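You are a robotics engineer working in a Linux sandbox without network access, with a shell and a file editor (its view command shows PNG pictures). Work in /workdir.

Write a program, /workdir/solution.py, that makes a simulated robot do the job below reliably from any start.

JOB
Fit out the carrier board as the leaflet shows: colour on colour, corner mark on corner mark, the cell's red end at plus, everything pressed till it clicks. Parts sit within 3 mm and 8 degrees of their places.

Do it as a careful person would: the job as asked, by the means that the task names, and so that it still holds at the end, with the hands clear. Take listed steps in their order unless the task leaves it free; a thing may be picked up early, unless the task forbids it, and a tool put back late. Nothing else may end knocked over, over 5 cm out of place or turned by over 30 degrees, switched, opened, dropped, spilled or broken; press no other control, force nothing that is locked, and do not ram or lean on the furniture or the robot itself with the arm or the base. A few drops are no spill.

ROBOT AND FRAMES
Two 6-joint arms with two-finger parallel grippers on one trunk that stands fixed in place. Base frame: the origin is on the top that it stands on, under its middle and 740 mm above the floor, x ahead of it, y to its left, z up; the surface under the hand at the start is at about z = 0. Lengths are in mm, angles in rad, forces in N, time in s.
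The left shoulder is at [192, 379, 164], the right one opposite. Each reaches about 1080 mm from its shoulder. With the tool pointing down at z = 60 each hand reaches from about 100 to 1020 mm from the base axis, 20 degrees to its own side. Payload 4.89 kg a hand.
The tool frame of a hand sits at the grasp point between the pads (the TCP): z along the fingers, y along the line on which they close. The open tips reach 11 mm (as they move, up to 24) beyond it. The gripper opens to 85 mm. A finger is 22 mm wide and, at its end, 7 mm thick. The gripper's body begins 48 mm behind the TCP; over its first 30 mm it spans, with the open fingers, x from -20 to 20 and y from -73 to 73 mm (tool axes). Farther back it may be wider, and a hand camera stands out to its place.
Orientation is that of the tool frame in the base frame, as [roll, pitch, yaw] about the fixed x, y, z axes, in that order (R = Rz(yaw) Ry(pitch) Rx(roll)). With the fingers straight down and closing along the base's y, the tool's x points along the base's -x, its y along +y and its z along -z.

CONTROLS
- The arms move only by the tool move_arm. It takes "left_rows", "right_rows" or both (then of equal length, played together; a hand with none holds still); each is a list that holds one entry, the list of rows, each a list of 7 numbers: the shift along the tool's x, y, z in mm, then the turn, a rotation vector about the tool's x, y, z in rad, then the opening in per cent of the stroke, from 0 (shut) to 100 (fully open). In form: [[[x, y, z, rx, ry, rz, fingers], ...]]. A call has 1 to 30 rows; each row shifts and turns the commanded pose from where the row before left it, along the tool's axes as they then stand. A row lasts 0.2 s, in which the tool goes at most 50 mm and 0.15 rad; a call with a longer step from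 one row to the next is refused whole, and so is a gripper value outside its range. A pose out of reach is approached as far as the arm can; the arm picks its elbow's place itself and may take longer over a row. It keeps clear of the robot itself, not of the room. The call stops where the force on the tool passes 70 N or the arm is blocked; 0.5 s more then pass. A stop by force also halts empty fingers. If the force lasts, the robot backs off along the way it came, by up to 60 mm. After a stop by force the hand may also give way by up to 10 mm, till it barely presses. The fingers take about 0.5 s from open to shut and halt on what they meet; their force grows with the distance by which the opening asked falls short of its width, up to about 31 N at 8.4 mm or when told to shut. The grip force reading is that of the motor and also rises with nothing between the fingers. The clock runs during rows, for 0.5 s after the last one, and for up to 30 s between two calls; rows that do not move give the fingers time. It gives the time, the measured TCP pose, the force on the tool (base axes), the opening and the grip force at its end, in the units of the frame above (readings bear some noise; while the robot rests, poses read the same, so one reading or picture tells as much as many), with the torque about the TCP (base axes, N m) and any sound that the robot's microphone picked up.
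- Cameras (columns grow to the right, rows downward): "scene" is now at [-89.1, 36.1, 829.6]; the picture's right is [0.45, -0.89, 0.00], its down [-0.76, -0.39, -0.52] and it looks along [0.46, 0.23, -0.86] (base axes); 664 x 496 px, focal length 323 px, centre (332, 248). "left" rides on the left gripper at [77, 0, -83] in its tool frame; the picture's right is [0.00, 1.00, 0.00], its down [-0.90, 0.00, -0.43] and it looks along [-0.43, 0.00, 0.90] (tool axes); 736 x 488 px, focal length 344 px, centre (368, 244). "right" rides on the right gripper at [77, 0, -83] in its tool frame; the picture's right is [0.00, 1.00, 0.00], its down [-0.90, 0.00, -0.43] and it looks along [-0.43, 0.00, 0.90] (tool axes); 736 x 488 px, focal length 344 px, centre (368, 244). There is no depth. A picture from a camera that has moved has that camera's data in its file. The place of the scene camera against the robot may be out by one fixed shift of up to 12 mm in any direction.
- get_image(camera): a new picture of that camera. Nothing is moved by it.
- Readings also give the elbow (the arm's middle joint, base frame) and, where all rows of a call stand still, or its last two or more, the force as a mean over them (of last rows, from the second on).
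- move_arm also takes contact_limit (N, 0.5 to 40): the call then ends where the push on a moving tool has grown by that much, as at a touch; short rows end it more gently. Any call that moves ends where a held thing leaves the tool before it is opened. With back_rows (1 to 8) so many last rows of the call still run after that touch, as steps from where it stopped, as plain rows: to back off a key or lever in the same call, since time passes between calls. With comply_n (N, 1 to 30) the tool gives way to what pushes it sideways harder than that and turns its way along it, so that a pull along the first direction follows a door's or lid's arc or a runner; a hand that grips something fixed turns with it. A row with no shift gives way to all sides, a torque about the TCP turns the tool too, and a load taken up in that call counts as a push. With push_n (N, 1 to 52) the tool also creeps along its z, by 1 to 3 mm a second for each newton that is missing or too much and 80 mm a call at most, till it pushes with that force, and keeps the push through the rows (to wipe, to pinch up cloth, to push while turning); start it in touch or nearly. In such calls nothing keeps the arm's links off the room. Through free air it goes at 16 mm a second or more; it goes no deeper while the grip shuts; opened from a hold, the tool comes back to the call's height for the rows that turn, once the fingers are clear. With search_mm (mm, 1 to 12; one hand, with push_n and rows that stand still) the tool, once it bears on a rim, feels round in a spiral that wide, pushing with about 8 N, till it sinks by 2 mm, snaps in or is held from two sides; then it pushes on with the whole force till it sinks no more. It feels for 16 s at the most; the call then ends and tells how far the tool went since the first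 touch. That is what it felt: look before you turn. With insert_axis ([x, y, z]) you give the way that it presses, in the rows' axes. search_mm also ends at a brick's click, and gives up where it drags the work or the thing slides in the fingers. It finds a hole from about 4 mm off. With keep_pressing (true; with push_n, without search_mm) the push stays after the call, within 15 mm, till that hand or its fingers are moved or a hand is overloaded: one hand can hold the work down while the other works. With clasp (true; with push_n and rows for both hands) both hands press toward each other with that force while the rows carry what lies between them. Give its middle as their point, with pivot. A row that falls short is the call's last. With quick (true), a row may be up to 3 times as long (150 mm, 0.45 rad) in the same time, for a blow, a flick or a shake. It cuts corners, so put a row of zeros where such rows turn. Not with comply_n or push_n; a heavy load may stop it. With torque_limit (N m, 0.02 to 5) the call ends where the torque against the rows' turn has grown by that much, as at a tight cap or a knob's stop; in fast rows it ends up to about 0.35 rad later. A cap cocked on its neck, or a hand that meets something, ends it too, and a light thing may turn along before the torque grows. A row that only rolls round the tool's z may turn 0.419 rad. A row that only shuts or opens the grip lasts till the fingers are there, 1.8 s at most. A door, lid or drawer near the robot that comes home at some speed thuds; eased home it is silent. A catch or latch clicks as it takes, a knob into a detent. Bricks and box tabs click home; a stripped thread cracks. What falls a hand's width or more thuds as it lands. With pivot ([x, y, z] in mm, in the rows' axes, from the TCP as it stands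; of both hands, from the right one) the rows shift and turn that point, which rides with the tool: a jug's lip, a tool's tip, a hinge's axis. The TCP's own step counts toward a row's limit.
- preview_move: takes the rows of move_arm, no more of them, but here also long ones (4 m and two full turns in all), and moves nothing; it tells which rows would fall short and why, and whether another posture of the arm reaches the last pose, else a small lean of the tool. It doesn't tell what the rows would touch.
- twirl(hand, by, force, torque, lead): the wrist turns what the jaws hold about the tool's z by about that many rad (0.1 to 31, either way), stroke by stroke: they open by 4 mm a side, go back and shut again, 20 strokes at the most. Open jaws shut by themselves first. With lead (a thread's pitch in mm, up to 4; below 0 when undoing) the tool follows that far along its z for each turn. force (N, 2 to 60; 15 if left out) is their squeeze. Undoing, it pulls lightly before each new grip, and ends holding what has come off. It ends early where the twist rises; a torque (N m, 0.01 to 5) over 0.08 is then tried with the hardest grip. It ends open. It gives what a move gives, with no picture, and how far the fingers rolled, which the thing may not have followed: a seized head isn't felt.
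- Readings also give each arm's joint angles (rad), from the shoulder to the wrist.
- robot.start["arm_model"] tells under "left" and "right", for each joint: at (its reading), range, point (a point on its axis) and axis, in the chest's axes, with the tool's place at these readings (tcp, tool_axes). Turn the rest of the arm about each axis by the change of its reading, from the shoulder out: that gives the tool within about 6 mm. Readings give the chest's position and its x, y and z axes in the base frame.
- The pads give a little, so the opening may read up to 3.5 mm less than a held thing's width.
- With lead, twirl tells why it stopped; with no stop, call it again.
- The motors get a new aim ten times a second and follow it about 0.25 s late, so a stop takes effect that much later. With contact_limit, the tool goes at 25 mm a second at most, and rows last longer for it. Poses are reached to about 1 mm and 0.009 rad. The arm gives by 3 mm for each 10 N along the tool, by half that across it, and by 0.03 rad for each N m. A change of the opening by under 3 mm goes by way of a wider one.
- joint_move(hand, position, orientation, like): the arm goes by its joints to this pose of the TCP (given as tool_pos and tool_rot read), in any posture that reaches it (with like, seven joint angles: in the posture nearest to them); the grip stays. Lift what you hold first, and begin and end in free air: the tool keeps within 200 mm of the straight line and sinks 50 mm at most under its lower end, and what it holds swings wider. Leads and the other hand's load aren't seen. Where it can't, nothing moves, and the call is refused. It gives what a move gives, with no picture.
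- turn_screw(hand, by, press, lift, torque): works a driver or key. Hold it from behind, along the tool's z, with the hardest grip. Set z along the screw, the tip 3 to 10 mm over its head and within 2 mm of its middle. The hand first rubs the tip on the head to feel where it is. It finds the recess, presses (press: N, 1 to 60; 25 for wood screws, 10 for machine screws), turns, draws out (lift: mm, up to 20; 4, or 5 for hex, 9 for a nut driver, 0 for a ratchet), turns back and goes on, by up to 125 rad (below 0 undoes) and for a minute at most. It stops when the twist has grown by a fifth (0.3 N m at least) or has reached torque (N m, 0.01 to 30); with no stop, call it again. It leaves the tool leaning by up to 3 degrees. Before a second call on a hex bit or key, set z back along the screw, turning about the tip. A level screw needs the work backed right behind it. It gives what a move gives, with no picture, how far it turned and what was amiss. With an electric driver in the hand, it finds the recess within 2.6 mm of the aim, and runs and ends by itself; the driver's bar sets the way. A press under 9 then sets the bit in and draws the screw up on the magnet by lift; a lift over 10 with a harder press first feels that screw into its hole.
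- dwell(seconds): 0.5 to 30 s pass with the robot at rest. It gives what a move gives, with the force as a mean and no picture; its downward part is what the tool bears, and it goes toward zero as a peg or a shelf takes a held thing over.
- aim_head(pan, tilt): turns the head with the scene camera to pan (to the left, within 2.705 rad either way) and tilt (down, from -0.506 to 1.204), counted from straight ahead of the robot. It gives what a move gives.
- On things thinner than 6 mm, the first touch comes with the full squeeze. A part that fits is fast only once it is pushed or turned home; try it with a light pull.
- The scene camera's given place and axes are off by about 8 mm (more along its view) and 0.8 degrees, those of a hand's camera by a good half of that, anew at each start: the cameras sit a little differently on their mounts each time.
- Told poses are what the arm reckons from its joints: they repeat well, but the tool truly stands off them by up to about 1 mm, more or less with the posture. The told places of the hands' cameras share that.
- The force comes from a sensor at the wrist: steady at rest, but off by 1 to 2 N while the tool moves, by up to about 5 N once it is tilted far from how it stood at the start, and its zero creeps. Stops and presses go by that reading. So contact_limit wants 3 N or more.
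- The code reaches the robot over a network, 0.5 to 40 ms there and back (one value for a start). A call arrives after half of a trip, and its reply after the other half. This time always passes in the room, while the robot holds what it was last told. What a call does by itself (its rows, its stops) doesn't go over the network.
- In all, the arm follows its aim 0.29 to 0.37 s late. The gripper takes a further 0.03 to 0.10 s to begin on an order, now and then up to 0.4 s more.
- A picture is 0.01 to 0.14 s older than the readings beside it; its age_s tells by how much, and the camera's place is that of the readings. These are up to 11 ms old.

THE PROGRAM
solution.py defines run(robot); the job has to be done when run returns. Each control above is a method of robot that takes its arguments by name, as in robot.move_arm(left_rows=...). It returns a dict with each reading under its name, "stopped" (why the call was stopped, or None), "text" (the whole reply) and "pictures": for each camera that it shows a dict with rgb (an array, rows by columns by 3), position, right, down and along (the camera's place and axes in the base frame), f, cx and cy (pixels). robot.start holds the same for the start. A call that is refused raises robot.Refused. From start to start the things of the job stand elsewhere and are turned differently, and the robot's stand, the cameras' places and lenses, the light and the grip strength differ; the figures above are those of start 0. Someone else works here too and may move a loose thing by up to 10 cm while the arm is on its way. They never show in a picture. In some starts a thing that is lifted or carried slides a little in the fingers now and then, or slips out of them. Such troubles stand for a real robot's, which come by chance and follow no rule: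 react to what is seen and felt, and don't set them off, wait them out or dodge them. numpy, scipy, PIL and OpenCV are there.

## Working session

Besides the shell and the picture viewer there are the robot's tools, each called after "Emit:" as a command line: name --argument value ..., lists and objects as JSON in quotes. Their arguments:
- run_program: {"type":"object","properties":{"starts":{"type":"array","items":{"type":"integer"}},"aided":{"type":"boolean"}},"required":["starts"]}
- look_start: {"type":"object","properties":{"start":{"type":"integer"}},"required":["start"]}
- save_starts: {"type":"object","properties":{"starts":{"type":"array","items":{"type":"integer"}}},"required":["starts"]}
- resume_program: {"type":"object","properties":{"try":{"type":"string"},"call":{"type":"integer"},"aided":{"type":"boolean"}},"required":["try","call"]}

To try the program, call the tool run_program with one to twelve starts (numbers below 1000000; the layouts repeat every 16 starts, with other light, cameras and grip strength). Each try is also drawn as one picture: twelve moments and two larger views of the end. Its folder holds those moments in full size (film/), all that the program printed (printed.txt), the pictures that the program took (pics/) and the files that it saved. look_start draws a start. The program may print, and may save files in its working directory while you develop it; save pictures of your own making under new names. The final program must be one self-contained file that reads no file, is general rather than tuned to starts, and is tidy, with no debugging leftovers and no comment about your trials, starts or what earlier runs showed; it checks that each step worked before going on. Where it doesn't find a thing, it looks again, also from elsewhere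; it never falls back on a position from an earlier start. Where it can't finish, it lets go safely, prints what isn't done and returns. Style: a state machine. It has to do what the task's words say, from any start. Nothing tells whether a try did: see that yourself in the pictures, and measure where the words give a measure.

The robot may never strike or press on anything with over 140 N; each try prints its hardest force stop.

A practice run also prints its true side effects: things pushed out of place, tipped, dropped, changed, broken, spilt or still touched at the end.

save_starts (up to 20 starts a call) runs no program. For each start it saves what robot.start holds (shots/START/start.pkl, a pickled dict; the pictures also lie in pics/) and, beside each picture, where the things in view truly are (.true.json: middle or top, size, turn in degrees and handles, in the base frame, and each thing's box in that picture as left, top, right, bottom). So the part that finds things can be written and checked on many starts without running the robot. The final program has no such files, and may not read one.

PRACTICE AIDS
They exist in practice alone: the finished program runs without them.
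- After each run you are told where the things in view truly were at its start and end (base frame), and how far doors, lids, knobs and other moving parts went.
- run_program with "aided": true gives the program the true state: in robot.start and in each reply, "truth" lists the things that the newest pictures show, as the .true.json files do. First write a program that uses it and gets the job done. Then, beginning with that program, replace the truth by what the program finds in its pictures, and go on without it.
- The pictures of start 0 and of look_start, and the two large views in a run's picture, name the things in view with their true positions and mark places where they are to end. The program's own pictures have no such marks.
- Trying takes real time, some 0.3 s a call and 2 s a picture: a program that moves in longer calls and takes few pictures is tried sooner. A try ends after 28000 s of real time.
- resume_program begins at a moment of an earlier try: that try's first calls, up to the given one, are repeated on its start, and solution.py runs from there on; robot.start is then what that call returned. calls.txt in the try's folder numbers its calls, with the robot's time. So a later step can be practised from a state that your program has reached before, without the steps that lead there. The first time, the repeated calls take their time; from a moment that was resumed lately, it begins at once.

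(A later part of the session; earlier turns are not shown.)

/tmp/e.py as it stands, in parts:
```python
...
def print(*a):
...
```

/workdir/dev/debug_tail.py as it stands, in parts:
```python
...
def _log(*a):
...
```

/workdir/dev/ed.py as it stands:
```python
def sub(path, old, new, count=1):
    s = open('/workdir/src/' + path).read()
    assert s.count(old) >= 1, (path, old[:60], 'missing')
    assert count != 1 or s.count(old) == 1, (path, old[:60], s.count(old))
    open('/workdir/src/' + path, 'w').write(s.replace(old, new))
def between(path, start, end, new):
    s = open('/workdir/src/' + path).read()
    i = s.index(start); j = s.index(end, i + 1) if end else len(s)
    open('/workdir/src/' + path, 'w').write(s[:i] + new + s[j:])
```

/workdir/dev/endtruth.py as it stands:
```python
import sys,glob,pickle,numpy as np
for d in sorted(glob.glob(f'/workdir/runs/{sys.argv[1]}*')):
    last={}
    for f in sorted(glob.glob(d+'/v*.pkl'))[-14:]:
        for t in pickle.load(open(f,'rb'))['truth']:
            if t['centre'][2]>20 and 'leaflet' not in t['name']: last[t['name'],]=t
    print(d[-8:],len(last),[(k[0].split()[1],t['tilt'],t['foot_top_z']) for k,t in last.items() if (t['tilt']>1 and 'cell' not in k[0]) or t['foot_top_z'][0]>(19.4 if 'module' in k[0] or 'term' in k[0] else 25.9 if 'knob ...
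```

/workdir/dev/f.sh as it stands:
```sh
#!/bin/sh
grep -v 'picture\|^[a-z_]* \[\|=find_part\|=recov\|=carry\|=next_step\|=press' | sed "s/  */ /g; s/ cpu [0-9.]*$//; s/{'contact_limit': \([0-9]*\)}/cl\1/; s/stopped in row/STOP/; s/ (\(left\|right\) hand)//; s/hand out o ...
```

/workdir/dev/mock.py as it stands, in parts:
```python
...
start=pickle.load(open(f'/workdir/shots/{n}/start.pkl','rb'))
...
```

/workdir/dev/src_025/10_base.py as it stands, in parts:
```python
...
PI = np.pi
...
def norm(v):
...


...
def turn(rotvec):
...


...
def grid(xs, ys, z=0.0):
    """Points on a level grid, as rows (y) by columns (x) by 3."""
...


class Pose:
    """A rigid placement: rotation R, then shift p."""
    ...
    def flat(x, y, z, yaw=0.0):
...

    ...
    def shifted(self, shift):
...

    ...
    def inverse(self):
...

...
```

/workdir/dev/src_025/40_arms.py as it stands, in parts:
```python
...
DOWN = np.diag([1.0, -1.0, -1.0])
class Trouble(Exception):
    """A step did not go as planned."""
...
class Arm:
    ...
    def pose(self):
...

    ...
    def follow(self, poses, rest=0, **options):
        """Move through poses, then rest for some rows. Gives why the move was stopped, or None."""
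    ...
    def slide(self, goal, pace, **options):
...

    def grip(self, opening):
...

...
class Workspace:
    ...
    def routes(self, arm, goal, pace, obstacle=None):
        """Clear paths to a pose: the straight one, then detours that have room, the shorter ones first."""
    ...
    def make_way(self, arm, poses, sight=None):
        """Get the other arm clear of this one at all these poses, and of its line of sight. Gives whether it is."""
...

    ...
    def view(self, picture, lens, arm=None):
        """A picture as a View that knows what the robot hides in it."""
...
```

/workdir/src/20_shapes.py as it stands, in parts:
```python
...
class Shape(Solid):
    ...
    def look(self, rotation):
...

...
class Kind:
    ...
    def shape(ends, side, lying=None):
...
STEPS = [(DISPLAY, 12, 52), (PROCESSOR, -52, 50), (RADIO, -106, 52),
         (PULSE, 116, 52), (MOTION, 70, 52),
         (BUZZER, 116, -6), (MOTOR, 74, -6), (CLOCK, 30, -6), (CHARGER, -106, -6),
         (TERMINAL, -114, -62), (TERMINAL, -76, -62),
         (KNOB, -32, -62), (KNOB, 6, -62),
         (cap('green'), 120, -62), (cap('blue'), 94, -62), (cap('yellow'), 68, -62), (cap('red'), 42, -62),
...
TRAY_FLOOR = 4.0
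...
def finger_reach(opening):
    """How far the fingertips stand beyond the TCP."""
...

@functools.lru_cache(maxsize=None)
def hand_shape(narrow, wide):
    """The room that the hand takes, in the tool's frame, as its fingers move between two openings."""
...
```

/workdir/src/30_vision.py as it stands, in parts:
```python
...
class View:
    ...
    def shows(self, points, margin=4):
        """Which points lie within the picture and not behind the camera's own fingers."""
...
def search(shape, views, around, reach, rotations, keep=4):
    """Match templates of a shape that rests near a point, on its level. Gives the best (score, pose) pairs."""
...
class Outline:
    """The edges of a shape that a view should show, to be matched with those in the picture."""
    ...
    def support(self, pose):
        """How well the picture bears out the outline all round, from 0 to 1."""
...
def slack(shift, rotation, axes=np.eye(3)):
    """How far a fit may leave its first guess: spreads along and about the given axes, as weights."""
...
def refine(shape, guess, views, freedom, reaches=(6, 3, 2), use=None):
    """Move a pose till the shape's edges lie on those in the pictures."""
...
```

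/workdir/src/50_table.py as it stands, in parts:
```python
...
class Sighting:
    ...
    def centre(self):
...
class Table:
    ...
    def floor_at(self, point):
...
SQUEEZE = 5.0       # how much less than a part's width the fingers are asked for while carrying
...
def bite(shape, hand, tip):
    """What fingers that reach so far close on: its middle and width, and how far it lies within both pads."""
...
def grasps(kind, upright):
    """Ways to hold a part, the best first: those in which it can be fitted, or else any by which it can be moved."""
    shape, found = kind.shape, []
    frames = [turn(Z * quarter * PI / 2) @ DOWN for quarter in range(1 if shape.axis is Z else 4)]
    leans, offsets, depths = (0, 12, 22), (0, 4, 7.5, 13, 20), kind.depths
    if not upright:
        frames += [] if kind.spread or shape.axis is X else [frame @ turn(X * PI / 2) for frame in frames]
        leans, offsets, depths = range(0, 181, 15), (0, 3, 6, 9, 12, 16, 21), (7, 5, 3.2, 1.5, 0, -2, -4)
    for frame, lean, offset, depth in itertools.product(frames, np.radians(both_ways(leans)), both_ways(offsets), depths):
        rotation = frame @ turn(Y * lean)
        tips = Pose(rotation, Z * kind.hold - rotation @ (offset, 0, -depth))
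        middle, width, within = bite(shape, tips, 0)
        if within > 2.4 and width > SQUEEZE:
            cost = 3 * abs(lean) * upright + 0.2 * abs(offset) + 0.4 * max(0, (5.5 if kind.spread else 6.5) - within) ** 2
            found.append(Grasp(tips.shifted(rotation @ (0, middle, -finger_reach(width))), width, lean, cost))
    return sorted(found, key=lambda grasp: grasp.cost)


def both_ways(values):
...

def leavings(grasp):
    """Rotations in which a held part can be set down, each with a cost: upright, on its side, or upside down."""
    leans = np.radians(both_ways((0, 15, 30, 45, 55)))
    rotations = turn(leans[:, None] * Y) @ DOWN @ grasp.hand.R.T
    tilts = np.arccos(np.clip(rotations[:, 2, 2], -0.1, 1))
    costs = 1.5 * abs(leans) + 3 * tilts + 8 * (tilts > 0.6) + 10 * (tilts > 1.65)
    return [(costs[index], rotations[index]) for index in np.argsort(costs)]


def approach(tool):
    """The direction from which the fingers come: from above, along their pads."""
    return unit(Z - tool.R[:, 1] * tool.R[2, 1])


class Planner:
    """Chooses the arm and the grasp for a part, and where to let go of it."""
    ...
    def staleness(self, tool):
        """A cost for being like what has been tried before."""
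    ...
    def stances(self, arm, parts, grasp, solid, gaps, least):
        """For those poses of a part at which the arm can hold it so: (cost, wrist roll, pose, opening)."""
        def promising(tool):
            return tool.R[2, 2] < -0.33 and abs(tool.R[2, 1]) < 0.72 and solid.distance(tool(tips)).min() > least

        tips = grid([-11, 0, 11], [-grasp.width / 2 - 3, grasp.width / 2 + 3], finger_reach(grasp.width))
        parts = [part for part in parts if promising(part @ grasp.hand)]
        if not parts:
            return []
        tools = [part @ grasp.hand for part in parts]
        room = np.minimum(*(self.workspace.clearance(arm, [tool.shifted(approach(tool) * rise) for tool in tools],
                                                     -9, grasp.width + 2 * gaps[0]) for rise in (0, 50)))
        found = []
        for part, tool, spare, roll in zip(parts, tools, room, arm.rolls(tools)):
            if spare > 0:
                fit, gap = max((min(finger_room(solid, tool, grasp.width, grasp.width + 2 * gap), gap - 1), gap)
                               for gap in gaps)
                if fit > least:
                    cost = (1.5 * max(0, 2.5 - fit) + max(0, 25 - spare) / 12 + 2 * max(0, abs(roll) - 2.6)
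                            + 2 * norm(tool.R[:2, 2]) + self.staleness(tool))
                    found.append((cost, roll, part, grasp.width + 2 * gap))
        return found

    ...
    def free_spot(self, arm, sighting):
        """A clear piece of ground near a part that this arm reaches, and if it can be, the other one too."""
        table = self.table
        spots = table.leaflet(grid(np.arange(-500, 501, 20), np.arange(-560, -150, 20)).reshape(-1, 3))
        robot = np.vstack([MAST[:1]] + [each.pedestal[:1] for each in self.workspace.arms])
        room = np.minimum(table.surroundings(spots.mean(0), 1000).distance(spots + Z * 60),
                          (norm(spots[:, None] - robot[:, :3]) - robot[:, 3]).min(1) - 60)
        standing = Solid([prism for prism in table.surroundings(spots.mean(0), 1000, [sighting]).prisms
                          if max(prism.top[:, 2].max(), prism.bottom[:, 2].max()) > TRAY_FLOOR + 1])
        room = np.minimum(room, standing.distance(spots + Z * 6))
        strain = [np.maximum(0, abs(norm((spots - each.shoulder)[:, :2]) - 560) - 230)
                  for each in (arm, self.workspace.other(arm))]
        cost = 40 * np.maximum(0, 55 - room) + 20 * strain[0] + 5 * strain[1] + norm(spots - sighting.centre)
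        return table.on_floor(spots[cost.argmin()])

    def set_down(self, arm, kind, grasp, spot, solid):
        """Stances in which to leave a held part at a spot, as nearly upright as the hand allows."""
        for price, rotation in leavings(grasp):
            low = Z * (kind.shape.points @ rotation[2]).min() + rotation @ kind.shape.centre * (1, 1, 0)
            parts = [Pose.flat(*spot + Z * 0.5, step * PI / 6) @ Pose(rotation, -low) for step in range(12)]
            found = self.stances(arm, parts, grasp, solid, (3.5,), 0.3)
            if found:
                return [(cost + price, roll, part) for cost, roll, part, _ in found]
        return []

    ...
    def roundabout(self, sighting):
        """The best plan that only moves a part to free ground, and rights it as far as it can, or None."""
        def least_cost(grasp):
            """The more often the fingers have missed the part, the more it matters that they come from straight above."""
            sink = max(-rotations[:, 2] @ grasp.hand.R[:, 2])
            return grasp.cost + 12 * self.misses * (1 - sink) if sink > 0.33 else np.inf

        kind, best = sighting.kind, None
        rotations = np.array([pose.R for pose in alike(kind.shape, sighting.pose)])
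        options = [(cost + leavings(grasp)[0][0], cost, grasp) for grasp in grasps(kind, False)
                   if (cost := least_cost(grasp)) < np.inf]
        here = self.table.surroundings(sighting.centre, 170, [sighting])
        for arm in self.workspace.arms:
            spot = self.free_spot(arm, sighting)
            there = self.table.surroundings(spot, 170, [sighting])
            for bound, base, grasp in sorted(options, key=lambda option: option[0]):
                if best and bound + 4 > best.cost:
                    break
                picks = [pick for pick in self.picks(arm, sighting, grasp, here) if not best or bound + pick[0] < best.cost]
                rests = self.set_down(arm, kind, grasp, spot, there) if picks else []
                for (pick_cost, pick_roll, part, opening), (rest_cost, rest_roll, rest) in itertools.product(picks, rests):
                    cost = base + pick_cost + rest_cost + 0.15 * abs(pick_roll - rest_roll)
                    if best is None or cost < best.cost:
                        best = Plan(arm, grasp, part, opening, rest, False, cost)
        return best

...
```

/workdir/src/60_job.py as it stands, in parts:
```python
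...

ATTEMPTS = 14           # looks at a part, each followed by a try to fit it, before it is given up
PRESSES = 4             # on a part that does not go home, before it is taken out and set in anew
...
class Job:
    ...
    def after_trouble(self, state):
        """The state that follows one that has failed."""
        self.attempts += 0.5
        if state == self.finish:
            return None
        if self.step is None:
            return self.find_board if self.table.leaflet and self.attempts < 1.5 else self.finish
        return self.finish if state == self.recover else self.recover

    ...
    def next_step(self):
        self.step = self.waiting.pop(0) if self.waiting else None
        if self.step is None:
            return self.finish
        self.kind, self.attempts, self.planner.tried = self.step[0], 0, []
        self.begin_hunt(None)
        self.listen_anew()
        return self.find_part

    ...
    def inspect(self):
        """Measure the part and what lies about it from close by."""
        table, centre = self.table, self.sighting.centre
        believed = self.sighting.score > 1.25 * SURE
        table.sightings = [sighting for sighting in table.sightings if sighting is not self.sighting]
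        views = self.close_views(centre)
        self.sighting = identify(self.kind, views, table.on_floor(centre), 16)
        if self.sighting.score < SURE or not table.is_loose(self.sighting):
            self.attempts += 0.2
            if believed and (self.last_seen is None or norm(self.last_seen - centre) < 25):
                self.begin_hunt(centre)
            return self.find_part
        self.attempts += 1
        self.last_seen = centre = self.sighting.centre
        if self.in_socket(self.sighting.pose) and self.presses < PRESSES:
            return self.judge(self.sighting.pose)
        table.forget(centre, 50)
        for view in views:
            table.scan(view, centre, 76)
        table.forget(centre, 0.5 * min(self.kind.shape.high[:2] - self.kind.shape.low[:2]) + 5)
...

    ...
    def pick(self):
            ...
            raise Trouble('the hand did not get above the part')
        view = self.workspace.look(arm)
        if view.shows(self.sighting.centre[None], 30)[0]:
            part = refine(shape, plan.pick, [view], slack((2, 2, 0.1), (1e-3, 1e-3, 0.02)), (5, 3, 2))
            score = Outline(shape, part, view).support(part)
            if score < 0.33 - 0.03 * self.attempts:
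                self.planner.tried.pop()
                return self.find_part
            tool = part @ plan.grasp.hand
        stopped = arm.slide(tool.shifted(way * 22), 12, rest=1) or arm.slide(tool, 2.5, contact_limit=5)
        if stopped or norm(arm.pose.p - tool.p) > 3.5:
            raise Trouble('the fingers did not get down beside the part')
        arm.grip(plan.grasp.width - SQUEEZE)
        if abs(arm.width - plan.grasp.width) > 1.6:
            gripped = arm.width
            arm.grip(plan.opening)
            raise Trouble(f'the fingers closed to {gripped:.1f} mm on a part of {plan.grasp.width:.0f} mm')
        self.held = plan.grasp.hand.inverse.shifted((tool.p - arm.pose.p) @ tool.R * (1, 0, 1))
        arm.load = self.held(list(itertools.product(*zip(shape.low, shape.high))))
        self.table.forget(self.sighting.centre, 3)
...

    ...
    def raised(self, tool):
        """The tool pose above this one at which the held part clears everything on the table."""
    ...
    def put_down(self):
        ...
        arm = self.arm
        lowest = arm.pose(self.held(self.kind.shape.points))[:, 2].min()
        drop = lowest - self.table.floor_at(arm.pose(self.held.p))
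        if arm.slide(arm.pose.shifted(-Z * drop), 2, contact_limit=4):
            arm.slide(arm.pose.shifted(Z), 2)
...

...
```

```bash
cd /workdir/dev; python - <<'E'
from ed import *
between('50_table.py', 'def leavings', 'def approach', '''def leavings(kind, grasp):
    """Poses in which a held part can be left at the origin, with their costs: best upright, else on its side."""
    leans = np.radians(both_ways((0, 15, 30, 45, 55)))
    rotations = turn(leans[:, None] * Y) @ DOWN @ grasp.hand.R.T
    tilts, topple = np.arccos(np.clip(rotations[:, 2, 2], -1, 1)), 1.65 if kind.spread else 1.9
    foot = (rotations[:, 2] @ kind.shape.points.T).min(1)
    tips = (rotations[:, 2] @ grasp.hand(grid([-11, 11], [0], finger_reach(grasp.width))[0]).T).min(1)
    hover = np.maximum(0.5, foot - tips + 2.5)
    costs = (1.5 * abs(leans) + 0.5 * hover + 3 * np.minimum(tilts, topple) + 8 * (tilts > 0.6) + 15 * (tilts > topple)
             + 50 * (hover > 9))
    for index in np.argsort(costs):
        middle = rotations[index] @ kind.shape.centre
        yield costs[index], Pose(rotations[index], (-middle[0], -middle[1], hover[index] - foot[index]))


''')
between('50_table.py', "        for price, rotation in leavings(grasp):", "            found = self.stances(arm, parts, grasp, solid, (3.5,), 0.3)", '''        for price, pose in leavings(kind, grasp):
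            parts = [Pose.flat(*spot, step * PI / 6) @ pose for step in range(12)]
''')
sub('50_table.py', "leavings(grasp)[0][0]", "next(leavings(kind, grasp))[0]")
sub('50_table.py', "+ 2 * norm(tool.R[:2, 2]) + self.staleness(tool))", "+ 2 * norm(tool.R[:2, 2]) + 10 * max(0, tool.R[2, 2] + 0.68) + self.staleness(tool))")
sub('50_table.py', '''        cost = 40 * np.maximum(0, 55 - room) + 20 * strain[0] + 5 * strain[1] + norm(spots - sighting.centre)
''', '''        cost = 40 * np.maximum(0, 55 - room) + 20 * strain[0] + 5 * strain[1] + norm(spots - sighting.centre)
        if sighting.kind.shape.axis is not None:    # a tray keeps it from rolling away
            cost += [400 * (table.floor_at(spot) != TRAY_FLOOR) for spot in spots]
''')
sub('60_job.py', "ATTEMPTS = 14 ", "ATTEMPTS = 20 ")
sub('60_job.py', "        self.attempts += 0.5\n", "        self.attempts += 0.5\n        self.planner.misses += state == self.pick\n")
sub('60_job.py', "        self.kind, self.attempts, self.planner.tried = self.step[0], 0, []\n", "        self.kind, self.attempts, self.planner = self.step[0], 0, Planner(self.workspace, self.table)\n")
sub('60_job.py', '''            self.attempts += 0.2
            if believed and (self.last_seen is None or norm(self.last_seen - centre) < 25):
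''', '''            self.attempts += 0.1
            if believed and (self.last_seen is None or norm(self.last_seen - centre) < 25):
''')
between('60_job.py', "        view = self.workspace.look(arm)\n        if view.shows(self.sighting.centre[None], 30)", "        arm.grip(plan.grasp.width - SQUEEZE)", '''        view = self.workspace.look(arm)
        if view.shows(self.sighting.centre[None], 30)[0]:
            part = refine(shape, plan.pick, [view], slack((2, 2, 0.1), (1e-3, 1e-3, 0.02)), (5, 3, 2))
            score = Outline(shape, part, view).support(part)
            if score < 0.33 - 0.03 * self.attempts:
                self.planner.tried.pop()
                return self.find_part
            tool = part @ plan.grasp.hand
        if not arm.slide(tool.shifted(way * 22), 12, rest=1):
            arm.slide(tool, 2.5, contact_limit=5)
        held = plan.grasp.hand.inverse.shifted((tool.p - arm.pose.p) @ tool.R * (1, 0, 1))
        short, (_, _, within) = norm(arm.pose.p - tool.p), bite(shape, held.inverse, finger_reach(plan.grasp.width))
        if short > (5 if within > 3.8 else 1.8):
            raise Trouble('the fingers did not get down beside the part')
''')
sub('60_job.py', "        self.held = plan.grasp.hand.inverse.shifted((tool.p - arm.pose.p) @ tool.R * (1, 0, 1))\n", "        self.held, self.planner.misses = held, 0\n")
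E
python tumbleplan.py | tail -9; cat > shorts.py <<'E'
import re,glob,sys,numpy as np
W=[]
for f in sorted(g for a in sys.argv[1:] for g in glob.glob(f'/workdir/runs/{a}*/log.txt')):
    L=open(f).read().split('\n')
    for i,l in enumerate(L):
        if "'contact_limit': 5}" in l and 'stopped' not in l:
            P=[np.array(re.search(r'\[(.*?)\]',x).group(1).split(),float) for x in L[i-1:i+1]]; W.append(np.linalg.norm(P[0]-P[1]-[0,0,22]))
print(len(W),np.percentile(W,[50,90,95,99,100]))
E
python shorts.py 021 022
```

```text
motion sensor | 60>D0(w22 a49 b4.6) 0s | 60>D0(w22 a49 b4.6) 0s | 84>D0(w24 a62 b4.7) 0s | 84>0(w24 a39 b4.8) 1s | 180>90(w20 a45 b5.3) 0s
buzzer | 119>30(w22 a44 b9.1) 1s | 119>20(w22 a44 b6.7) 0s | 119>30(w22 a44 b9.1) 0s | 119>30(w22 a44 b9.1) 0s | 137>75(w22 a38 b5.3) 1s | 137>75(w22 a38 b5.3) 1s | 135>30(w22 a65 b6.7) 0s | 137>75(w22 a38 b5.3) 1s | 90>0(w22 a45 b4.8) 0s | 90>0(w22 a45 b4.8) 0s | 90>0(w22 a45 b4.8) 0s | 90>0(w22 a45 b4.8) 0s | 180>90(w22 a45 b5.4) 0s
motor | 60>D0(w22 a39 b4.7) 0s | 60>D0(w22 a39 b4.7) 0s | 84>0(w28 a39 b4.8) 1s | 84>D0(w28 a62 b4.7) 0s | 180>90(w20 a60 b5.2) 0s
clock | 61>D0(w26 a39 b4.8) 0s | 61>D0(w26 a39 b4.8) 0s | 84>D0(w26 a62 b4.8) 0s | 84>0(w26 a39 b5.1) 1s | 171>90(w24 a36 b5.2) 0s
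charger | 109>15(w24 a49 b8.6) 1s | 84>0(w32 a39 b5.7) 0s | 84>D0(w32 a62 b5.0) 0s | 174>90(w22 a51 b5.2) 0s
terminal block | 180>90(w13 a45 b7.0) 1s | 90>15(w21 a30 b6.1) 1s | 90>0(w13 a45 b10.4) 1s | 90>0(w13 a45 b10.4) 1s | 90>5(w21 a30 b6.1) 1s
knob | 90>15(w18 a30 b6.3) 1s | 180>105(w18 a30 b6.6) 0s
green cap | 90>15(w14 a60 b4.4) 1s | 180>105(w14 a60 b4.4) 0s
cell
382 [ 0.678233    1.30766968  1.48929224  4.03137403 17.90111728]
```

```bash
cd /workdir/dev; python - <<'E'
from ed import *
sub('60_job.py', "if short > (5 if within > 3.8 else 1.8):", "if short > (5 if within > 3.8 else 2.2):")
sub('50_table.py', "        leans, offsets, depths = range(0, 181, 15), (0, 3, 6, 9, 12, 16, 21), (7, 5, 3.2, 1.5, 0, -2, -4)\n",
 "        leans, offsets = range(0, 181, 15), np.linspace(0, min(1.3 * shape.radius, 21), 8)\n        depths = np.arange(8, -4.1, -1.5)\n")
sub('60_job.py', '''        lowest = arm.pose(self.held(self.kind.shape.points))[:, 2].min()
        drop = lowest - self.table.floor_at(arm.pose(self.held.p))
''', '''        lowest = min(arm.pose(self.held(self.kind.shape.points))[:, 2].min(),
                     arm.pose(fingertips(arm.width))[:, 2].min() - 2)
        drop = lowest - self.table.floor_at(arm.pose(self.held.p))
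''')
sub('20_shapes.py', "@functools.lru_cache(maxsize=None)\ndef hand_shape", '''def fingertips(opening):
    """Points along the ends of both fingers, in the tool's frame."""
    return grid([-11, 0, 11], [-opening / 2 - 3, opening / 2 + 3], finger_reach(opening)).reshape(-1, 3)


@functools.lru_cache(maxsize=None)
def hand_shape''')
sub('50_table.py', "grasp.hand(grid([-11, 11], [0], finger_reach(grasp.width))[0]).T", "grasp.hand(fingertips(grasp.width)).T")
sub('50_table.py', "        tips = grid([-11, 0, 11], [-grasp.width / 2 - 3, grasp.width / 2 + 3], finger_reach(grasp.width))\n", "        tips = fingertips(grasp.width)\n")
E
python tumbleplan.py | tail -4
cat > hook_drop.py <<'E'

_carry, _done = Job.carry, set()
def carry(self):
    k = STEPS.index(self.step)
    rng = np.random.default_rng([k, int(abs(sum(self.robot.start['pictures']['scene']['position'])) * 100)])
    if k in _done or not self.plan.direct or rng.random() > 0.6: return _carry(self)
    _done.add(k); arm = self.arm
    arm.slide(self.raised(arm.pose), 8)
    path = next(self.workspace.routes(arm, self.raised(self.table.board @ self.plan.goal @ self.held.inverse), 22), None)
    if not path: return _carry(self)
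    path = path[:max(4, int(len(path) * rng.uniform(0.3, 1.15)))]
    if not self.workspace.make_way(arm, path): return _carry(self)
    if path[:-3]: arm.follow(path[:-3])
    arm.opening = self.plan.grasp.width + 4
    arm.follow(path[-3:], rest=2)
    return self.slipped
Job.carry = carry
_pr = print
def print(*a):
    if 'given up' in str(a[0]) or 'not to be' in str(a[0]): _pr(*a)
    else: _log('PRINT', *a)
E
cd ..; ./build.sh dev/hook_drop.py; cd dev; timeout 500 python mock.py 3 2>&1 | tail -3
```

```text
terminal block | 180>90(w13 a45 b7.0) 2s | 90>15(w21 a30 b7.1) 1s | 90>0(w13 a45 b9.5) 1s | 90>0(w13 a45 b9.5) 1s | 90>5(w21 a30 b7.1) 1s
knob | 90>15(w18 a45 b5.7) 1s | 180>95(w18 a30 b6.5) 0s
green cap | 90>30(w14 a45 b4.9) 1s | 180>105(w14 a60 b4.9) 1s
cell
2147 solution.py
[91] find_board: the board is not to be seen
[127] find_board: the board is not to be seen
fitted 0 calls 132 sim 0.0 real 40 cpu 56
```

Emit:
run_program --starts '[48,49,50,52,55,57]' --aided true

```text
start 48: the program ran to its end; ended at 1655 s after 1087 calls; force stops 0; side effects: none; picture: runs/027_start48/film.png
truly, at the start (base frame, mm): green carrier board middle [502.0, 318.0, 18.0], turned -135.0 degrees; teal radio module middle [423.0, 443.0, 7.0], turned -24.0 degrees; black processor module middle [780.0, 579.0, 11.0], turned 92.0 degrees; purple motion sensor module middle [476.0, 678.0, 6.0], turned -157.0 degrees; red pulse sensor module middle [935.0, 406.0, 6.0], turned -153.0 degrees; white charging module middle [644.0, 591.0, 11.0], turned 45.0 degrees; yellow clock module middle [891.0, 351.0, 7.0], turned 5.0 degrees; green terminal block middle [187.0, -59.0, 10.0], turned -123.0 degrees; green terminal block middle [314.0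, 41.0, 14.0], turned -71.0 degrees; knurled silver knob middle [23.0, 180.0, 8.0], turned 44.0 degrees; knurled silver knob middle [273.0, -29.0, 12.0], turned 26.0 degrees; red button cap middle [570.0, 199.0, 5.0], turned -73.0 degrees; yellow button cap middle [294.0, 400.0, 5.0], turned -179.0 degrees; blue button cap middle [499.0, 143.0, 5.0], turned -173.0 degrees; green button cap middle [330.0, 444.0, 5.0], turned 6.0 degrees; blue lithium cell middle [249.0, 23.0, 11.0], turned 53.0 degrees
truly, at the end (base frame, mm): green carrier board middle [502.0, 319.0, 18.0], turned -135.0 degrees; teal radio module middle [614.0, 357.0, 25.0], turned -135.0 degrees; black processor module middle [574.0, 320.0, 25.0], turned -135.0 degrees; blue display module middle [531.0, 273.0, 25.0], turned -135.0 degrees; purple motion sensor module middle [489.0, 233.0, 24.0], turned -135.0 degrees; red pulse sensor module middle [457.0, 200.0, 25.0], turned -135.0 degrees; white charging module middle [574.0, 397.0, 25.0], turned -135.0 degrees; yellow clock module middle [477.0, 302.0, 25.0], turned -135.0 degrees; orange vibration module middle [445.0, 271.0, 25.0], turned -135.0 degrees; grey buzzer module middle [416.0, 241.0, 28.0], turned -135.0 degrees; green terminal block middle [512.0, 416.0, 29.0], turned -135.0 degrees; green terminal block middle [539.0, 443.0, 29.0], turned 45.0 degrees; knurled silver knob middle [481.0, 385.0, 33.0], turned -27.0 degrees; knurled silver knob middle [454.0, 358.0, 33.0], turned 36.0 degrees; red button cap middle [429.0, 333.0, 28.0], turned -89.0 degrees; yellow button cap middle [410.0, 315.0, 28.0], turned 166.0 degrees
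fitted 18 calls 1087 sim 1654.9 real 1518 cpu 308

start 49: the program ran to its end; ended at 2258 s after 1395 calls; force stops 0; side effects: none; picture: runs/027_start49/film.png
truly, at the start (base frame, mm): green carrier board middle [382.0, -59.0, 18.0], turned -89.0 degrees; teal radio module middle [575.0, 209.0, 7.0], turned -133.0 degrees; black processor module middle [221.0, 81.0, 7.0], turned -75.0 degrees; blue display module middle [372.0, 422.0, 7.0], turned -111.0 degrees; purple motion sensor module middle [303.0, 300.0, 10.0], turned -124.0 degrees; red pulse sensor module middle [516.0, -63.0, 6.0], turned 74.0 degrees; white charging module middle [202.0, 10.0, 7.0], turned -62.0 degrees; yellow clock module middle [155.0, 210.0, 7.0], turned 116.0 degrees; orange vibration module middle [204.0, 287.0, 7.0], turned 75.0 degrees; grey buzzer module middle [333.0, 145.0, 14.0], turned 36.0 degrees; green terminal block middle [348.0, -312.0, 14.0], turned 16.0 degrees; green terminal block middle [263.0, -441.0, 14.0], turned 132.0 degrees; knurled silver knob middle [322.0, -468.0, 12.0], turned 122.0 degrees; knurled silver knob middle [429.0, -363.0, 12.0], turned 142.0 degrees; red button cap middle [195.0, -261.0, 5.0], turned -31.0 degrees; yellow button cap middle [483.0, -341.0, 9.0], turned 23.0 degrees
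truly, at the end (base frame, mm): green carrier board middle [382.0, -59.0, 18.0], turned -89.0 degrees; teal radio module middle [432.0, 48.0, 25.0], turned -89.0 degrees; black processor module middle [431.0, -6.0, 25.0], turned -89.0 degrees; blue display module middle [435.0, -70.0, 25.0], turned -89.0 degrees; purple motion sensor module middle [435.0, -128.0, 24.0], turned -89.0 degrees; red pulse sensor module middle [436.0, -174.0, 25.0], turned -89.0 degrees; white charging module middle [374.0, 47.0, 25.0], turned -88.0 degrees; yellow clock module middle [377.0, -89.0, 25.0], turned -90.0 degrees; orange vibration module middle [378.0, -133.0, 25.0], turned -89.0 degrees; grey buzzer module middle [379.0, -175.0, 28.0], turned -89.0 degrees; green terminal block middle [319.0, 16.0, 29.0], turned 91.0 degrees; green terminal block middle [318.0, 54.0, 29.0], turned -89.0 degrees; knurled silver knob middle [320.0, -28.0, 33.0], turned 158.0 degrees; knurled silver knob middle [320.0, -66.0, 33.0], turned -152.0 degrees; red button cap middle [321.0, -102.0, 28.0], turned -4.0 degrees; yellow button cap middle [321.0, -128.0, 28.0], turned 54.0 degrees
fitted 18 calls 1395 sim 2257.7 real 1933 cpu 453

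start 50: the program ran to its end; ended at 1588 s after 1002 calls; force stops 0; side effects: none; picture: runs/027_start50/film.png
truly, at the start (base frame, mm): green carrier board middle [380.0, -66.0, 18.0], turned -98.0 degrees; teal radio module middle [296.0, 293.0, 11.0], turned -177.0 degrees; blue display module middle [162.0, 142.0, 7.0], turned 30.0 degrees; purple motion sensor module middle [196.0, -84.0, 6.0], turned -60.0 degrees; red pulse sensor module middle [586.0, 305.0, 6.0], turned -64.0 degrees; white charging module middle [233.0, 7.0, 7.0], turned 75.0 degrees; yellow clock module middle [266.0, 164.0, 11.0], turned 86.0 degrees; orange vibration module middle [85.0, 274.0, 7.0], turned 107.0 degrees; grey buzzer module middle [399.0, 183.0, 14.0], turned -58.0 degrees; green terminal block middle [289.0, -459.0, 14.0], turned -101.0 degrees; green terminal block middle [327.0, -266.0, 14.0], turned 47.0 degrees; knurled silver knob middle [395.0, -268.0, 12.0], turned 144.0 degrees; knurled silver knob middle [340.0, -478.0, 12.0], turned -180.0 degrees; red button cap middle [438.0, -368.0, 9.0], turned -155.0 degrees; blue lithium cell middle [486.0, -279.0, 11.0], turned 68.0 degrees; test board leaflet middle [655.0, -122.0, 133.0], turned -91.0 degrees
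truly, at the end (base frame, mm): green carrier board middle [380.0, -67.0, 18.0], turned -98.0 degrees; teal radio module middle [446.0, 32.0, 25.0], turned -98.0 degrees; black processor module middle [437.0, -22.0, 25.0], turned -98.0 degrees; blue display module middle [430.0, -85.0, 25.0], turned -97.0 degrees; purple motion sensor module middle [423.0, -143.0, 24.0], turned -97.0 degrees; red pulse sensor module middle [416.0, -188.0, 25.0], turned -98.0 degrees; white charging module middle [389.0, 39.0, 25.0], turned -97.0 degrees; yellow clock module middle [370.0, -95.0, 25.0], turned -99.0 degrees; orange vibration module middle [365.0, -139.0, 25.0], turned -98.0 degrees; grey buzzer module middle [359.0, -181.0, 28.0], turned -97.0 degrees; green terminal block middle [329.0, 17.0, 29.0], turned -98.0 degrees; green terminal block middle [334.0, 55.0, 29.0], turned 81.0 degrees; knurled silver knob middle [318.0, -64.0, 33.0], turned 175.0 degrees; knurled silver knob middle [323.0, -27.0, 33.0], turned -97.0 degrees; red button cap middle [313.0, -100.0, 28.0], turned -109.0 degrees; yellow button cap middle [310.0, -126.0, 28.0], turned 93.0 degrees
fitted 18 calls 1002 sim 1588.0 real 1421 cpu 265

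start 52: the program ran to its end; ended at 1787 s after 1043 calls; force stops 0; side effects: none; picture: runs/027_start52/film.png
truly, at the start (base frame, mm): green carrier board middle [380.0, 27.0, 18.0], turned -94.0 degrees; teal radio module middle [525.0, 201.0, 7.0], turned 150.0 degrees; black processor module middle [305.0, 297.0, 11.0], turned -147.0 degrees; blue display module middle [170.0, 151.0, 7.0], turned 74.0 degrees; purple motion sensor module middle [413.0, 425.0, 10.0], turned 114.0 degrees; red pulse sensor module middle [556.0, 347.0, 6.0], turned 9.0 degrees; white charging module middle [482.0, 271.0, 11.0], turned 149.0 degrees; yellow clock module middle [646.0, 357.0, 7.0], turned 19.0 degrees; orange vibration module middle [212.0, 247.0, 7.0], turned -113.0 degrees; grey buzzer module middle [232.0, 197.0, 10.0], turned 11.0 degrees; green terminal block middle [167.0, -159.0, 10.0], turned 48.0 degrees; green terminal block middle [212.0, -83.0, 10.0], turned -112.0 degrees; knurled silver knob middle [178.0, -6.0, 8.0], turned 141.0 degrees; blue button cap middle [510.0, 96.0, 5.0], turned -13.0 degrees; blue lithium cell middle [423.0, -188.0, 11.0], turned 103.0 degrees; test board leaflet middle [663.0, 9.0, 133.0], turned -91.0 degrees
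truly, at the end (base frame, mm): green carrier board middle [380.0, 27.0, 18.0], turned -94.0 degrees; teal radio module middle [438.0, 129.0, 25.0], turned -93.0 degrees; black processor module middle [433.0, 76.0, 25.0], turned -93.0 degrees; blue display module middle [431.0, 12.0, 25.0], turned -94.0 degrees; purple motion sensor module middle [427.0, -46.0, 24.0], turned -93.0 degrees; red pulse sensor module middle [424.0, -92.0, 25.0], turned -94.0 degrees; white charging module middle [381.0, 133.0, 25.0], turned -94.0 degrees; yellow clock module middle [372.0, -3.0, 25.0], turned -94.0 degrees; orange vibration module middle [370.0, -47.0, 25.0], turned -93.0 degrees; grey buzzer module middle [367.0, -88.0, 28.0], turned -94.0 degrees; green terminal block middle [323.0, 106.0, 29.0], turned 86.0 degrees; green terminal block middle [325.0, 144.0, 29.0], turned -94.0 degrees; knurled silver knob middle [318.0, 25.0, 33.0], turned 164.0 degrees; knurled silver knob middle [320.0, 63.0, 33.0], turned 170.0 degrees; red button cap middle [221.0, -201.0, 5.0], turned -14.0 degrees; yellow button cap middle [314.0, -37.0, 28.0], turned 159.0 degrees
[983] The red cap is given up.
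fitted 17 calls 1043 sim 1786.5 real 1699 cpu 477

start 55: the program ran to its end; ended at 1735 s after 1071 calls; force stops 0; side effects: none; picture: runs/027_start55/film.png
truly, at the start (base frame, mm): green carrier board middle [300.0, 87.0, 18.0], turned 178.0 degrees; teal radio module middle [347.0, 469.0, 8.0], turned 48.0 degrees; blue display module middle [327.0, 322.0, 11.0], turned -14.0 degrees; purple motion sensor module middle [448.0, 331.0, 10.0], turned -38.0 degrees; white charging module middle [306.0, 392.0, 11.0], turned -112.0 degrees; yellow clock module middle [568.0, 350.0, 7.0], turned -4.0 degrees; orange vibration module middle [413.0, 215.0, 11.0], turned 90.0 degrees; grey buzzer module middle [519.0, 200.0, 10.0], turned -47.0 degrees; green terminal block middle [244.0, -176.0, 14.0], turned 148.0 degrees; green terminal block middle [489.0, -106.0, 10.0], turned -34.0 degrees; knurled silver knob middle [178.0, -70.0, 8.0], turned -12.0 degrees; knurled silver knob middle [444.0, -348.0, 12.0], turned 33.0 degrees; blue lithium cell middle [448.0, -221.0, 11.0], turned 11.0 degrees; test board leaflet middle [653.0, 34.0, 133.0], turned -88.0 degrees; module tray middle [370.0, 330.0, 6.0], turned -90.0 degrees; knob tray middle [370.0, -270.0, 6.0], turned -90.0 degrees
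truly, at the end (base frame, mm): green carrier board middle [298.0, 88.0, 18.0], turned 177.0 degrees; teal radio module middle [402.0, 32.0, 25.0], turned 178.0 degrees; black processor module middle [348.0, 36.0, 25.0], turned 178.0 degrees; blue display module middle [284.0, 37.0, 25.0], turned 177.0 degrees; purple motion sensor module middle [226.0, 39.0, 24.0], turned 177.0 degrees; red pulse sensor module middle [180.0, 42.0, 25.0], turned 177.0 degrees; white charging module middle [404.0, 89.0, 25.0], turned 177.0 degrees; yellow clock module middle [268.0, 95.0, 25.0], turned 178.0 degrees; orange vibration module middle [224.0, 97.0, 25.0], turned 178.0 degrees; grey buzzer module middle [183.0, 99.0, 28.0], turned 177.0 degrees; green terminal block middle [415.0, 145.0, 29.0], turned -2.0 degrees; green terminal block middle [377.0, 147.0, 29.0], turned -3.0 degrees; knurled silver knob middle [295.0, 150.0, 33.0], turned 34.0 degrees; knurled silver knob middle [333.0, 149.0, 33.0], turned 98.0 degrees; red button cap middle [259.0, 152.0, 28.0], turned -150.0 degrees; blue lithium cell middle [336.0, 92.0, 29.0], turned 177.0 degrees
fitted 18 calls 1071 sim 1734.7 real 1537 cpu 319

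start 57: the program ran to its end; ended at 1620 s after 1021 calls; force stops 0; side effects: none; picture: runs/027_start57/film.png
truly, at the start (base frame, mm): green carrier board middle [371.0, 132.0, 18.0], turned -89.0 degrees; teal radio module middle [428.0, 395.0, 11.0], turned 29.0 degrees; black processor module middle [346.0, 433.0, 11.0], turned -147.0 degrees; blue display module middle [198.0, 257.0, 7.0], turned 175.0 degrees; purple motion sensor module middle [321.0, 325.0, 10.0], turned 92.0 degrees; red pulse sensor module middle [452.0, 468.0, 10.0], turned -72.0 degrees; white charging module middle [350.0, 590.0, 7.0], turned -114.0 degrees; orange vibration module middle [524.0, 342.0, 9.0], turned -130.0 degrees; grey buzzer module middle [265.0, 419.0, 14.0], turned 106.0 degrees; green terminal block middle [516.0, 187.0, 10.0], turned -7.0 degrees; green terminal block middle [410.0, -232.0, 14.0], turned 138.0 degrees; knurled silver knob middle [253.0, -108.0, 12.0], turned 143.0 degrees; knurled silver knob middle [201.0, 22.0, 8.0], turned 113.0 degrees; red button cap middle [580.0, -138.0, 5.0], turned -33.0 degrees; blue lithium cell middle [474.0, -208.0, 11.0], turned 92.0 degrees; test board leaflet middle [658.0, 116.0, 133.0], turned -89.0 degrees
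truly, at the end (base frame, mm): green carrier board middle [371.0, 132.0, 18.0], turned -89.0 degrees; teal radio module middle [421.0, 239.0, 25.0], turned -89.0 degrees; black processor module middle [420.0, 185.0, 25.0], turned -88.0 degrees; blue display module middle [423.0, 121.0, 25.0], turned -89.0 degrees; purple motion sensor module middle [424.0, 63.0, 24.0], turned -89.0 degrees; red pulse sensor module middle [425.0, 17.0, 25.0], turned -88.0 degrees; white charging module middle [364.0, 238.0, 25.0], turned -89.0 degrees; yellow clock module middle [366.0, 102.0, 25.0], turned -89.0 degrees; orange vibration module middle [366.0, 58.0, 27.0], turned -91.0 degrees; grey buzzer module middle [367.0, 16.0, 28.0], turned -89.0 degrees; green terminal block middle [307.0, 245.0, 29.0], turned -89.0 degrees; green terminal block middle [308.0, 207.0, 29.0], turned -89.0 degrees; knurled silver knob middle [309.0, 125.0, 33.0], turned 144.0 degrees; knurled silver knob middle [308.0, 163.0, 33.0], turned 106.0 degrees; yellow button cap middle [310.0, 63.0, 28.0], turned 0.0 degrees; green button cap middle [311.0, 11.0, 28.0], turned -97.0 degrees
fitted 18 calls 1021 sim 1620.2 real 1433 cpu 253
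```

```bash
cd /workdir/dev; python drops.py 027 14; python endtruth.py 027 2>&1 | tail -8; awk '/^next_step/{n++} n==7' ../runs/027_start57/log.txt | ./f.sh 150 | tail -28
```

```text
48 radio i- i7:0(0) d0 !ptfct1 i7:0(0) d0 !ptfct3 i7:0(0) d12
48 motion_sen i- i7:179(180) R135>90 i7:0(0) d0
48 buzzer i- i6:120(120) R-75>137 i7:0(0) d0>137
48 terminal_b i- i6:86(90) R60>30 i5:90(90) R60>5 i8:0(0) d0
48 red_cap i- i6:178(180) R-135>135 i6:90(90) R-45>135 i7:0(0) d0>135
49 processor i- i4:149(0) R105>60 i- i6:0(0) d0>149
49 terminal_b i5:109(90) R-75>30 !ptfct8 i- i- i- i- i4:158(90) R-150>105 !ptfct8 i7:89(90) R-75>158 .. d0>128
49 terminal_b i- i- i- i- i- i- i7:0(0) d0>104
49 knob i- i6:90(90) R45>15 !ptfdng i5:90(90) R-75>30 i7:0(0) d0
49 red_cap i- i6:84(86) R-75>134 !ptfdng i6:83(86) R75>134 i8:0(0) d0>134
49 cell i- i8:12(?) d0>142 !ptfdng i7:0(?) d0>142 !ptfdng i7:10(?) d-12>142
50 terminal_b i- i6:89(90) R-60>15 i6:0(0) d0
50 green_cap i- i8:180(180) R-120>105 i7:90(90) R45>30 i8:0(0) d0
50 cell i- i7:0(13) R0 i7:20(?) d0
52 clock i- i- i6:81(82) d-22
52 charger i- i6:174(174) R135>148 i4:81(82) R30>148 !ptfdng i5:82(82) R60>148 i8:0(0) d0>148
52 knob i- i6:90(90) R45>15 i7:0(0) d0
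52 yellow_cap i- i8:180(180) R-120>105 i7:90(90) R45>30 i7:0(0) d0
55 display i- i8:0(0) d0 i- i8:0(0) d0
55 buzzer i- i- i7:179(180) R-135>90 i6:89(90) R-45 i7:0(0) d0
55 terminal_b i- i6:88(90) R0>90 i6:90(90) R-60>15 i7:0(0) d0
55 knob i5:65(0) NOPLAN i7:0(0) d0
57 knob i4:108(0) i7:0(0) d0
57 yellow_cap i- i8:180(180) R-120>105 i7:90(90) R45>30 i8:180(180) R-120>105 i7:90(90) R45>30 i8:180(180) R-120>105 i7:90(90) .. d0
57 cell i- i6:0(93) R0 i7:12(67) d0
69 drops 44 easy
_start48 16 [('lithium', 12, [45.0, 62.0])]
_start49 13 []
_start50 15 []
_start52 13 [('buzzer', 2, [18.0, 38.0])]
_start55 15 []
_start57 15 [('vibration', 1, [20.0, 33.0])]
 317 l n14 [505.8 400.2 82.8] F [ 1. -0.2 -0.4] w50.0/50.0 g0 
 320 l n17 [465.6 323.3 83. ] F [0.2 0.2 0.1] w50.0/50.0 g0 
 =inspect motor:0.66<[522.8 342.1 1.5] y-130.0 t7.3> ERR [-0.4 -0. -0.4] yaw 0.0 tt 7
 =choose_grasp left direct cost 6.2 w22 open 30 lean -12 [13. -0. -5.] <[74. -6. 0.4] y0.0 t0.0>
 323 l n28 [535.7 338.5 75.7] F [-0.1 -1.1 -0.1] w30.0/30.0 g0 
 325 l n3 [534.4 336.9 52.4] F [ 1.4 -0.4 0.4] w29.5/30.0 g0 
 326 l n9 [532.8 336. 31.5] F [ 0.4 -0.6 0.4] w29.5/30.0 g0 cl5
 327 l n3 [532.8 336. 31.5] F [ 0.3 -0.5 0.5] w22.4/17.0 g21 
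 =pick score=0.81 short=0.38 <[522.7 342. 1.4] y-130.4 t7.3> ERR [-0.5 -0.1 -0.4] yaw -0.4 tt 7
 328 l n7 [532.5 336. 80. ] F [ 0.4 -0.2 -0.7] w22.4/17.0 g22 
 330 l n24 [373.2 57.9 77.8] F [0.2 0.3 0.6] w22.0/17.0 g22 
 =align score=0.60 slid=0 <[366. 57.9 46.9] y-89.5 t3.2> ERR [-0.4 -0.1 1.2] yaw 0.5 tt 6 moved [-1.1 0.1 0.2] [-0. -3.3 0. ] home <[365.8 57.7 18.6] 
 333 l n3 [374.9 57.3 61.4] F [0.2 0.1 0.3] w22.0/17.0 g22 
 334 l n5 [375. 57.5 55.4] F [ 0.4 -0.2 3.7] w22.0/17.0 g22 cl4
 335 l n3 [374.7 58.3 54.4] F [0.7 0.1 0.6] w28.0/28.0 g0 
 336 l n6 [374.1 58.1 99.2] F [ 1.1 -0.7 0.3] w28.0/28.0 g0 
 =insert short=1.36
 =check_seat score=0.91 <[366.5 57.8 23.7] y-89.0 t26.2> ERR [0.6 0.4 1. ] yaw 0.0 tt 27
 339 l n5 [360.4 56.5 71.5] F [0.5 0.5 0.3] w13.2/13.0 g0 
 340 l n10 [365.1 56.8 58.7] F [-2.3 -0.6 5.5] w13.2/13.0 g0 cl12
 341 l n6 [364.3 56.7 55.6] F [-2.3 -0.5 22.2] w13.2/13.0 g1 {'push_n': 28.0}
 342 l n2 [362.5 57.6 54.3] F [0.4 0. 0. ] w13.2/13.0 g0 heard: snap
 343 l n2 [362.5 57.8 70.3] F [ 0.4 -0.2 -0.1] w13.2/13.0 g0 
 344 l n5 [366.3 57.9 97.9] F [ 0.5 -0.2 -0.4] w50.0/50.0 g0 
 =check_seat score=0.96 <[366. 57.8 19.5] y-89.8 t0.5> ERR [ 0. -0.3 -0.6] yaw 1.2 tt 0
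```

```bash
cd /workdir/dev; cat > step.sh <<'E'
#!/bin/sh
# step.sh RUN START STEPINDEX
awk -v k=$3 '/^next_step/{n++} n==k+1' /workdir/runs/$1_start$2/log.txt | /workdir/dev/f.sh ${4:-150}
E
chmod +x step.sh; ./step.sh 027 52 16 | grep -v "^ [0-9]* [lr] n" | head -14;  ./step.sh 027 52 16 | grep PRINT | sort | uniq -c; echo; ./step.sh 027 57 15 | grep "=insp\|=choose" | head -8; echo; ./step.sh 027 48 2 | grep -A22 slipped | grep -v "^ [0-9]* [lr] n"; ./step.sh 027 48 2 | grep -B8 -A1 "closed to" | cut -c1-120
```

```text
 =inspect red cap:0.38<[ 418.5 -164.5 10.4] y12.9 t90.0> ERR [198.6 31.7 3.3] yaw 0.0 tt 0
 =inspect red cap:0.44<[ 412.4 -100.8 21.8] y-179.5 t75.7> ERR [191.2 105. 15.1] yaw 0.0 tt 0
 =choose_grasp
PRINT choose_grasp: the fingers cannot get at the red cap
 =inspect red cap:0.53<[ 420.9 -174.2 10.4] y-167.9 t90.0> ERR [198.9 31.7 3.3] yaw 0.0 tt 0
 =choose_grasp
PRINT choose_grasp: the fingers cannot get at the red cap
 =inspect red cap:0.50<[ 420.9 -174.2 10.4] y-167.4 t90.0> ERR [198.8 31.7 3.3] yaw 0.0 tt 0
 =choose_grasp
PRINT choose_grasp: the fingers cannot get at the red cap
 =inspect red cap:0.48<[ 420.8 -174.3 10.6] y-167.7 t90.0> ERR [198.8 31.6 3.5] yaw 0.0 tt 0
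 =choose_grasp
PRINT choose_grasp: the fingers cannot get at the red cap
 =inspect red cap:0.48<[ 420.8 -174.2 10.3] y-167.7 t90.0> ERR [198.7 31.7 3.3] yaw 0.0 tt 0
      1 PRINT The red cap is given up.
     14 PRINT choose_grasp: the fingers cannot get at the red cap

 =inspect yellow cap:0.64<[302.6 -56.7 3.5] y21.2 t0.0> ERR [-0.4 0.3 -0.5] yaw 0.0 tt 0
 =choose_grasp right direct cost 0.8 w14 open 22 lean 0 [-4. 0. -4.5] <[ 68. -62. 4.4] y15.0 t0.0>
 =inspect yellow cap:0.24<[309.5 58.1 23.6] y118.8 t136.3> truth?
 =inspect yellow cap:0.75<[326.7 -60.8 14. ] y19.9 t180.0> ERR [ 0.7 0.2 -0. ] yaw 0.0 tt 180
 =choose_grasp left ROUND cost 21.8 w14 open 22 lean -120 [-11.2 0. -0.5] <[ 320. -125.9 14.5] y-60.0 t105.0>
 =inspect yellow cap:0.70<[ 323.7 -131.6 10.8] y-150.2 t90.0> ERR [-0.8 -0.3 0.7] yaw 0.0 tt 90
 =choose_grasp left ROUND cost 7.6 w14 open 22 lean 45 [ 4.8 0. -2. ] <[ 363.3 -111.6 7.9] y120.0 t30.0>
 =inspect yellow cap:0.78<[ 363. -115. 14.] y-6.7 t180.0> ERR [ 0. 0. -0.] yaw 0.0 tt 180

PRINT The radio slipped out of the fingers.
 =slipped
 =inspect radio:0.32<[616.4 355.2 29.7] y-136.8 t165.1> ERR [36. -9.7 -3.5] yaw -37.8 tt 0
 =inspect radio:0.71<[579.3 364.8 18.5] y-99.2 t0.0> ERR [ 0.3 0.8 -0.5] yaw -0.2 tt 0
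 =choose_grasp left direct cost 8.0 w24 open 27.0 lean 0 [ 7.5 -0. -1.8] <[-106. 52. 0.4] y-0.0 t0.0>
 =pick score=0.85 short=0.78 <[579.2 364.8 18.5] y-99.3 t0.0> ERR [ 0.2 0.8 -0.5] yaw -0.3 tt 0
PRINT pick: the fingers closed to 18.9 mm on a part of 24 mm
 =inspect radio:0.67<[579.7 365.8 18.3] y-99.1 t0.0> ERR [-0.3 0.8 -0.7] yaw -0.1 tt 0
 =choose_grasp left direct cost 9.3 w36 open 40.8 lean 0 [13. 0. -1.8] <[-106. 52. 0.4] y-0.0 t0.0>
 =inspect radio:0.71<[579.3 364.8 18.5] y-99.2 t0.0> ERR [ 0.3 0.8 -0.5] yaw -0.2 tt 0
 =choose_grasp left direct cost 8.0 w24 open 27.0 lean 0 [ 7.5 -0. -1.8] <[-106. 52. 0.4] y-0.0 t0.0>
 197 l n8 [587. 363.9 95.5] F [ 0.9 0.4 -0.9] w26.9/27.0 g0 
 199 l n3 [587. 363.7 72.1] F [ 0.7 0.8 -0.7] w26.9/27.0 g0 
 200 l n9 [587.4 363.6 50.4] F [ 0.1 0.4 -0.6] w26.9/27.0 g0 cl5
 201 l n3 [587.6 363.7 52.3] F [0. 0.2 4.6] w18.9/19.0 g0 
 202 l n3 [587.7 363.7 52.5] F [ 0.3 0.2 -0.5] w26.9/27.0 g0 
 =pick score=0.85 short=0.78 <[579.2 364.8 18.5] y-99.3 t0.0> ERR [ 0.2 0.8 -0.5] yaw -0.3 tt 0
PRINT pick: the fingers closed to 18.9 mm on a part of 24 mm
 203 l n3 [587.2 363.8 78.1] F [ 0.1 0.5 -1.5] w26.9/27.0 g0 
--
 =inspect radio:0.67<[579.7 365.8 18.3] y-99.1 t0.0> ERR [-0.3 0.8 -0.7] yaw -0.1 tt 0
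 =choose_grasp left direct cost 9.3 w36 open 40.8 lean 0 [13. 0. -1.8] <[-106. 52. 0.4] y-0.0 t0.0>
 211 l n14 [582. 379. 94.3] F [ 0.9 0.6 -0.2] w40.8/40.8 g0 
 213 l n3 [581.9 379.1 71.4] F [ 0.4 0.4 -0.8] w40.8/40.8 g0 
 214 l n9 [582.3 379.1 49.2] F [ 0.1 0.4 -0.5] w40.8/40.8 g0 cl5
 215 l n3 [582.3 379. 51.4] F [1. 0.2 4.4] w31.3/31.0 g2 
 216 l n3 [582.4 378.9 51.8] F [ 0.3 0.2 -0.8] w40.8/40.8 g0 
 =pick score=0.79 short=0.76 <[579.6 366. 18.3] y-98.8 t0.0> ERR [-0.4 1. -0.7] yaw 0.2 tt 0
PRINT pick: the fingers closed to 31.3 mm on a part of 36 mm
 217 l n3 [582.5 379. 77.5] F [ 0.4 0.8 -0.9] w40.8/40.8 g0 
```

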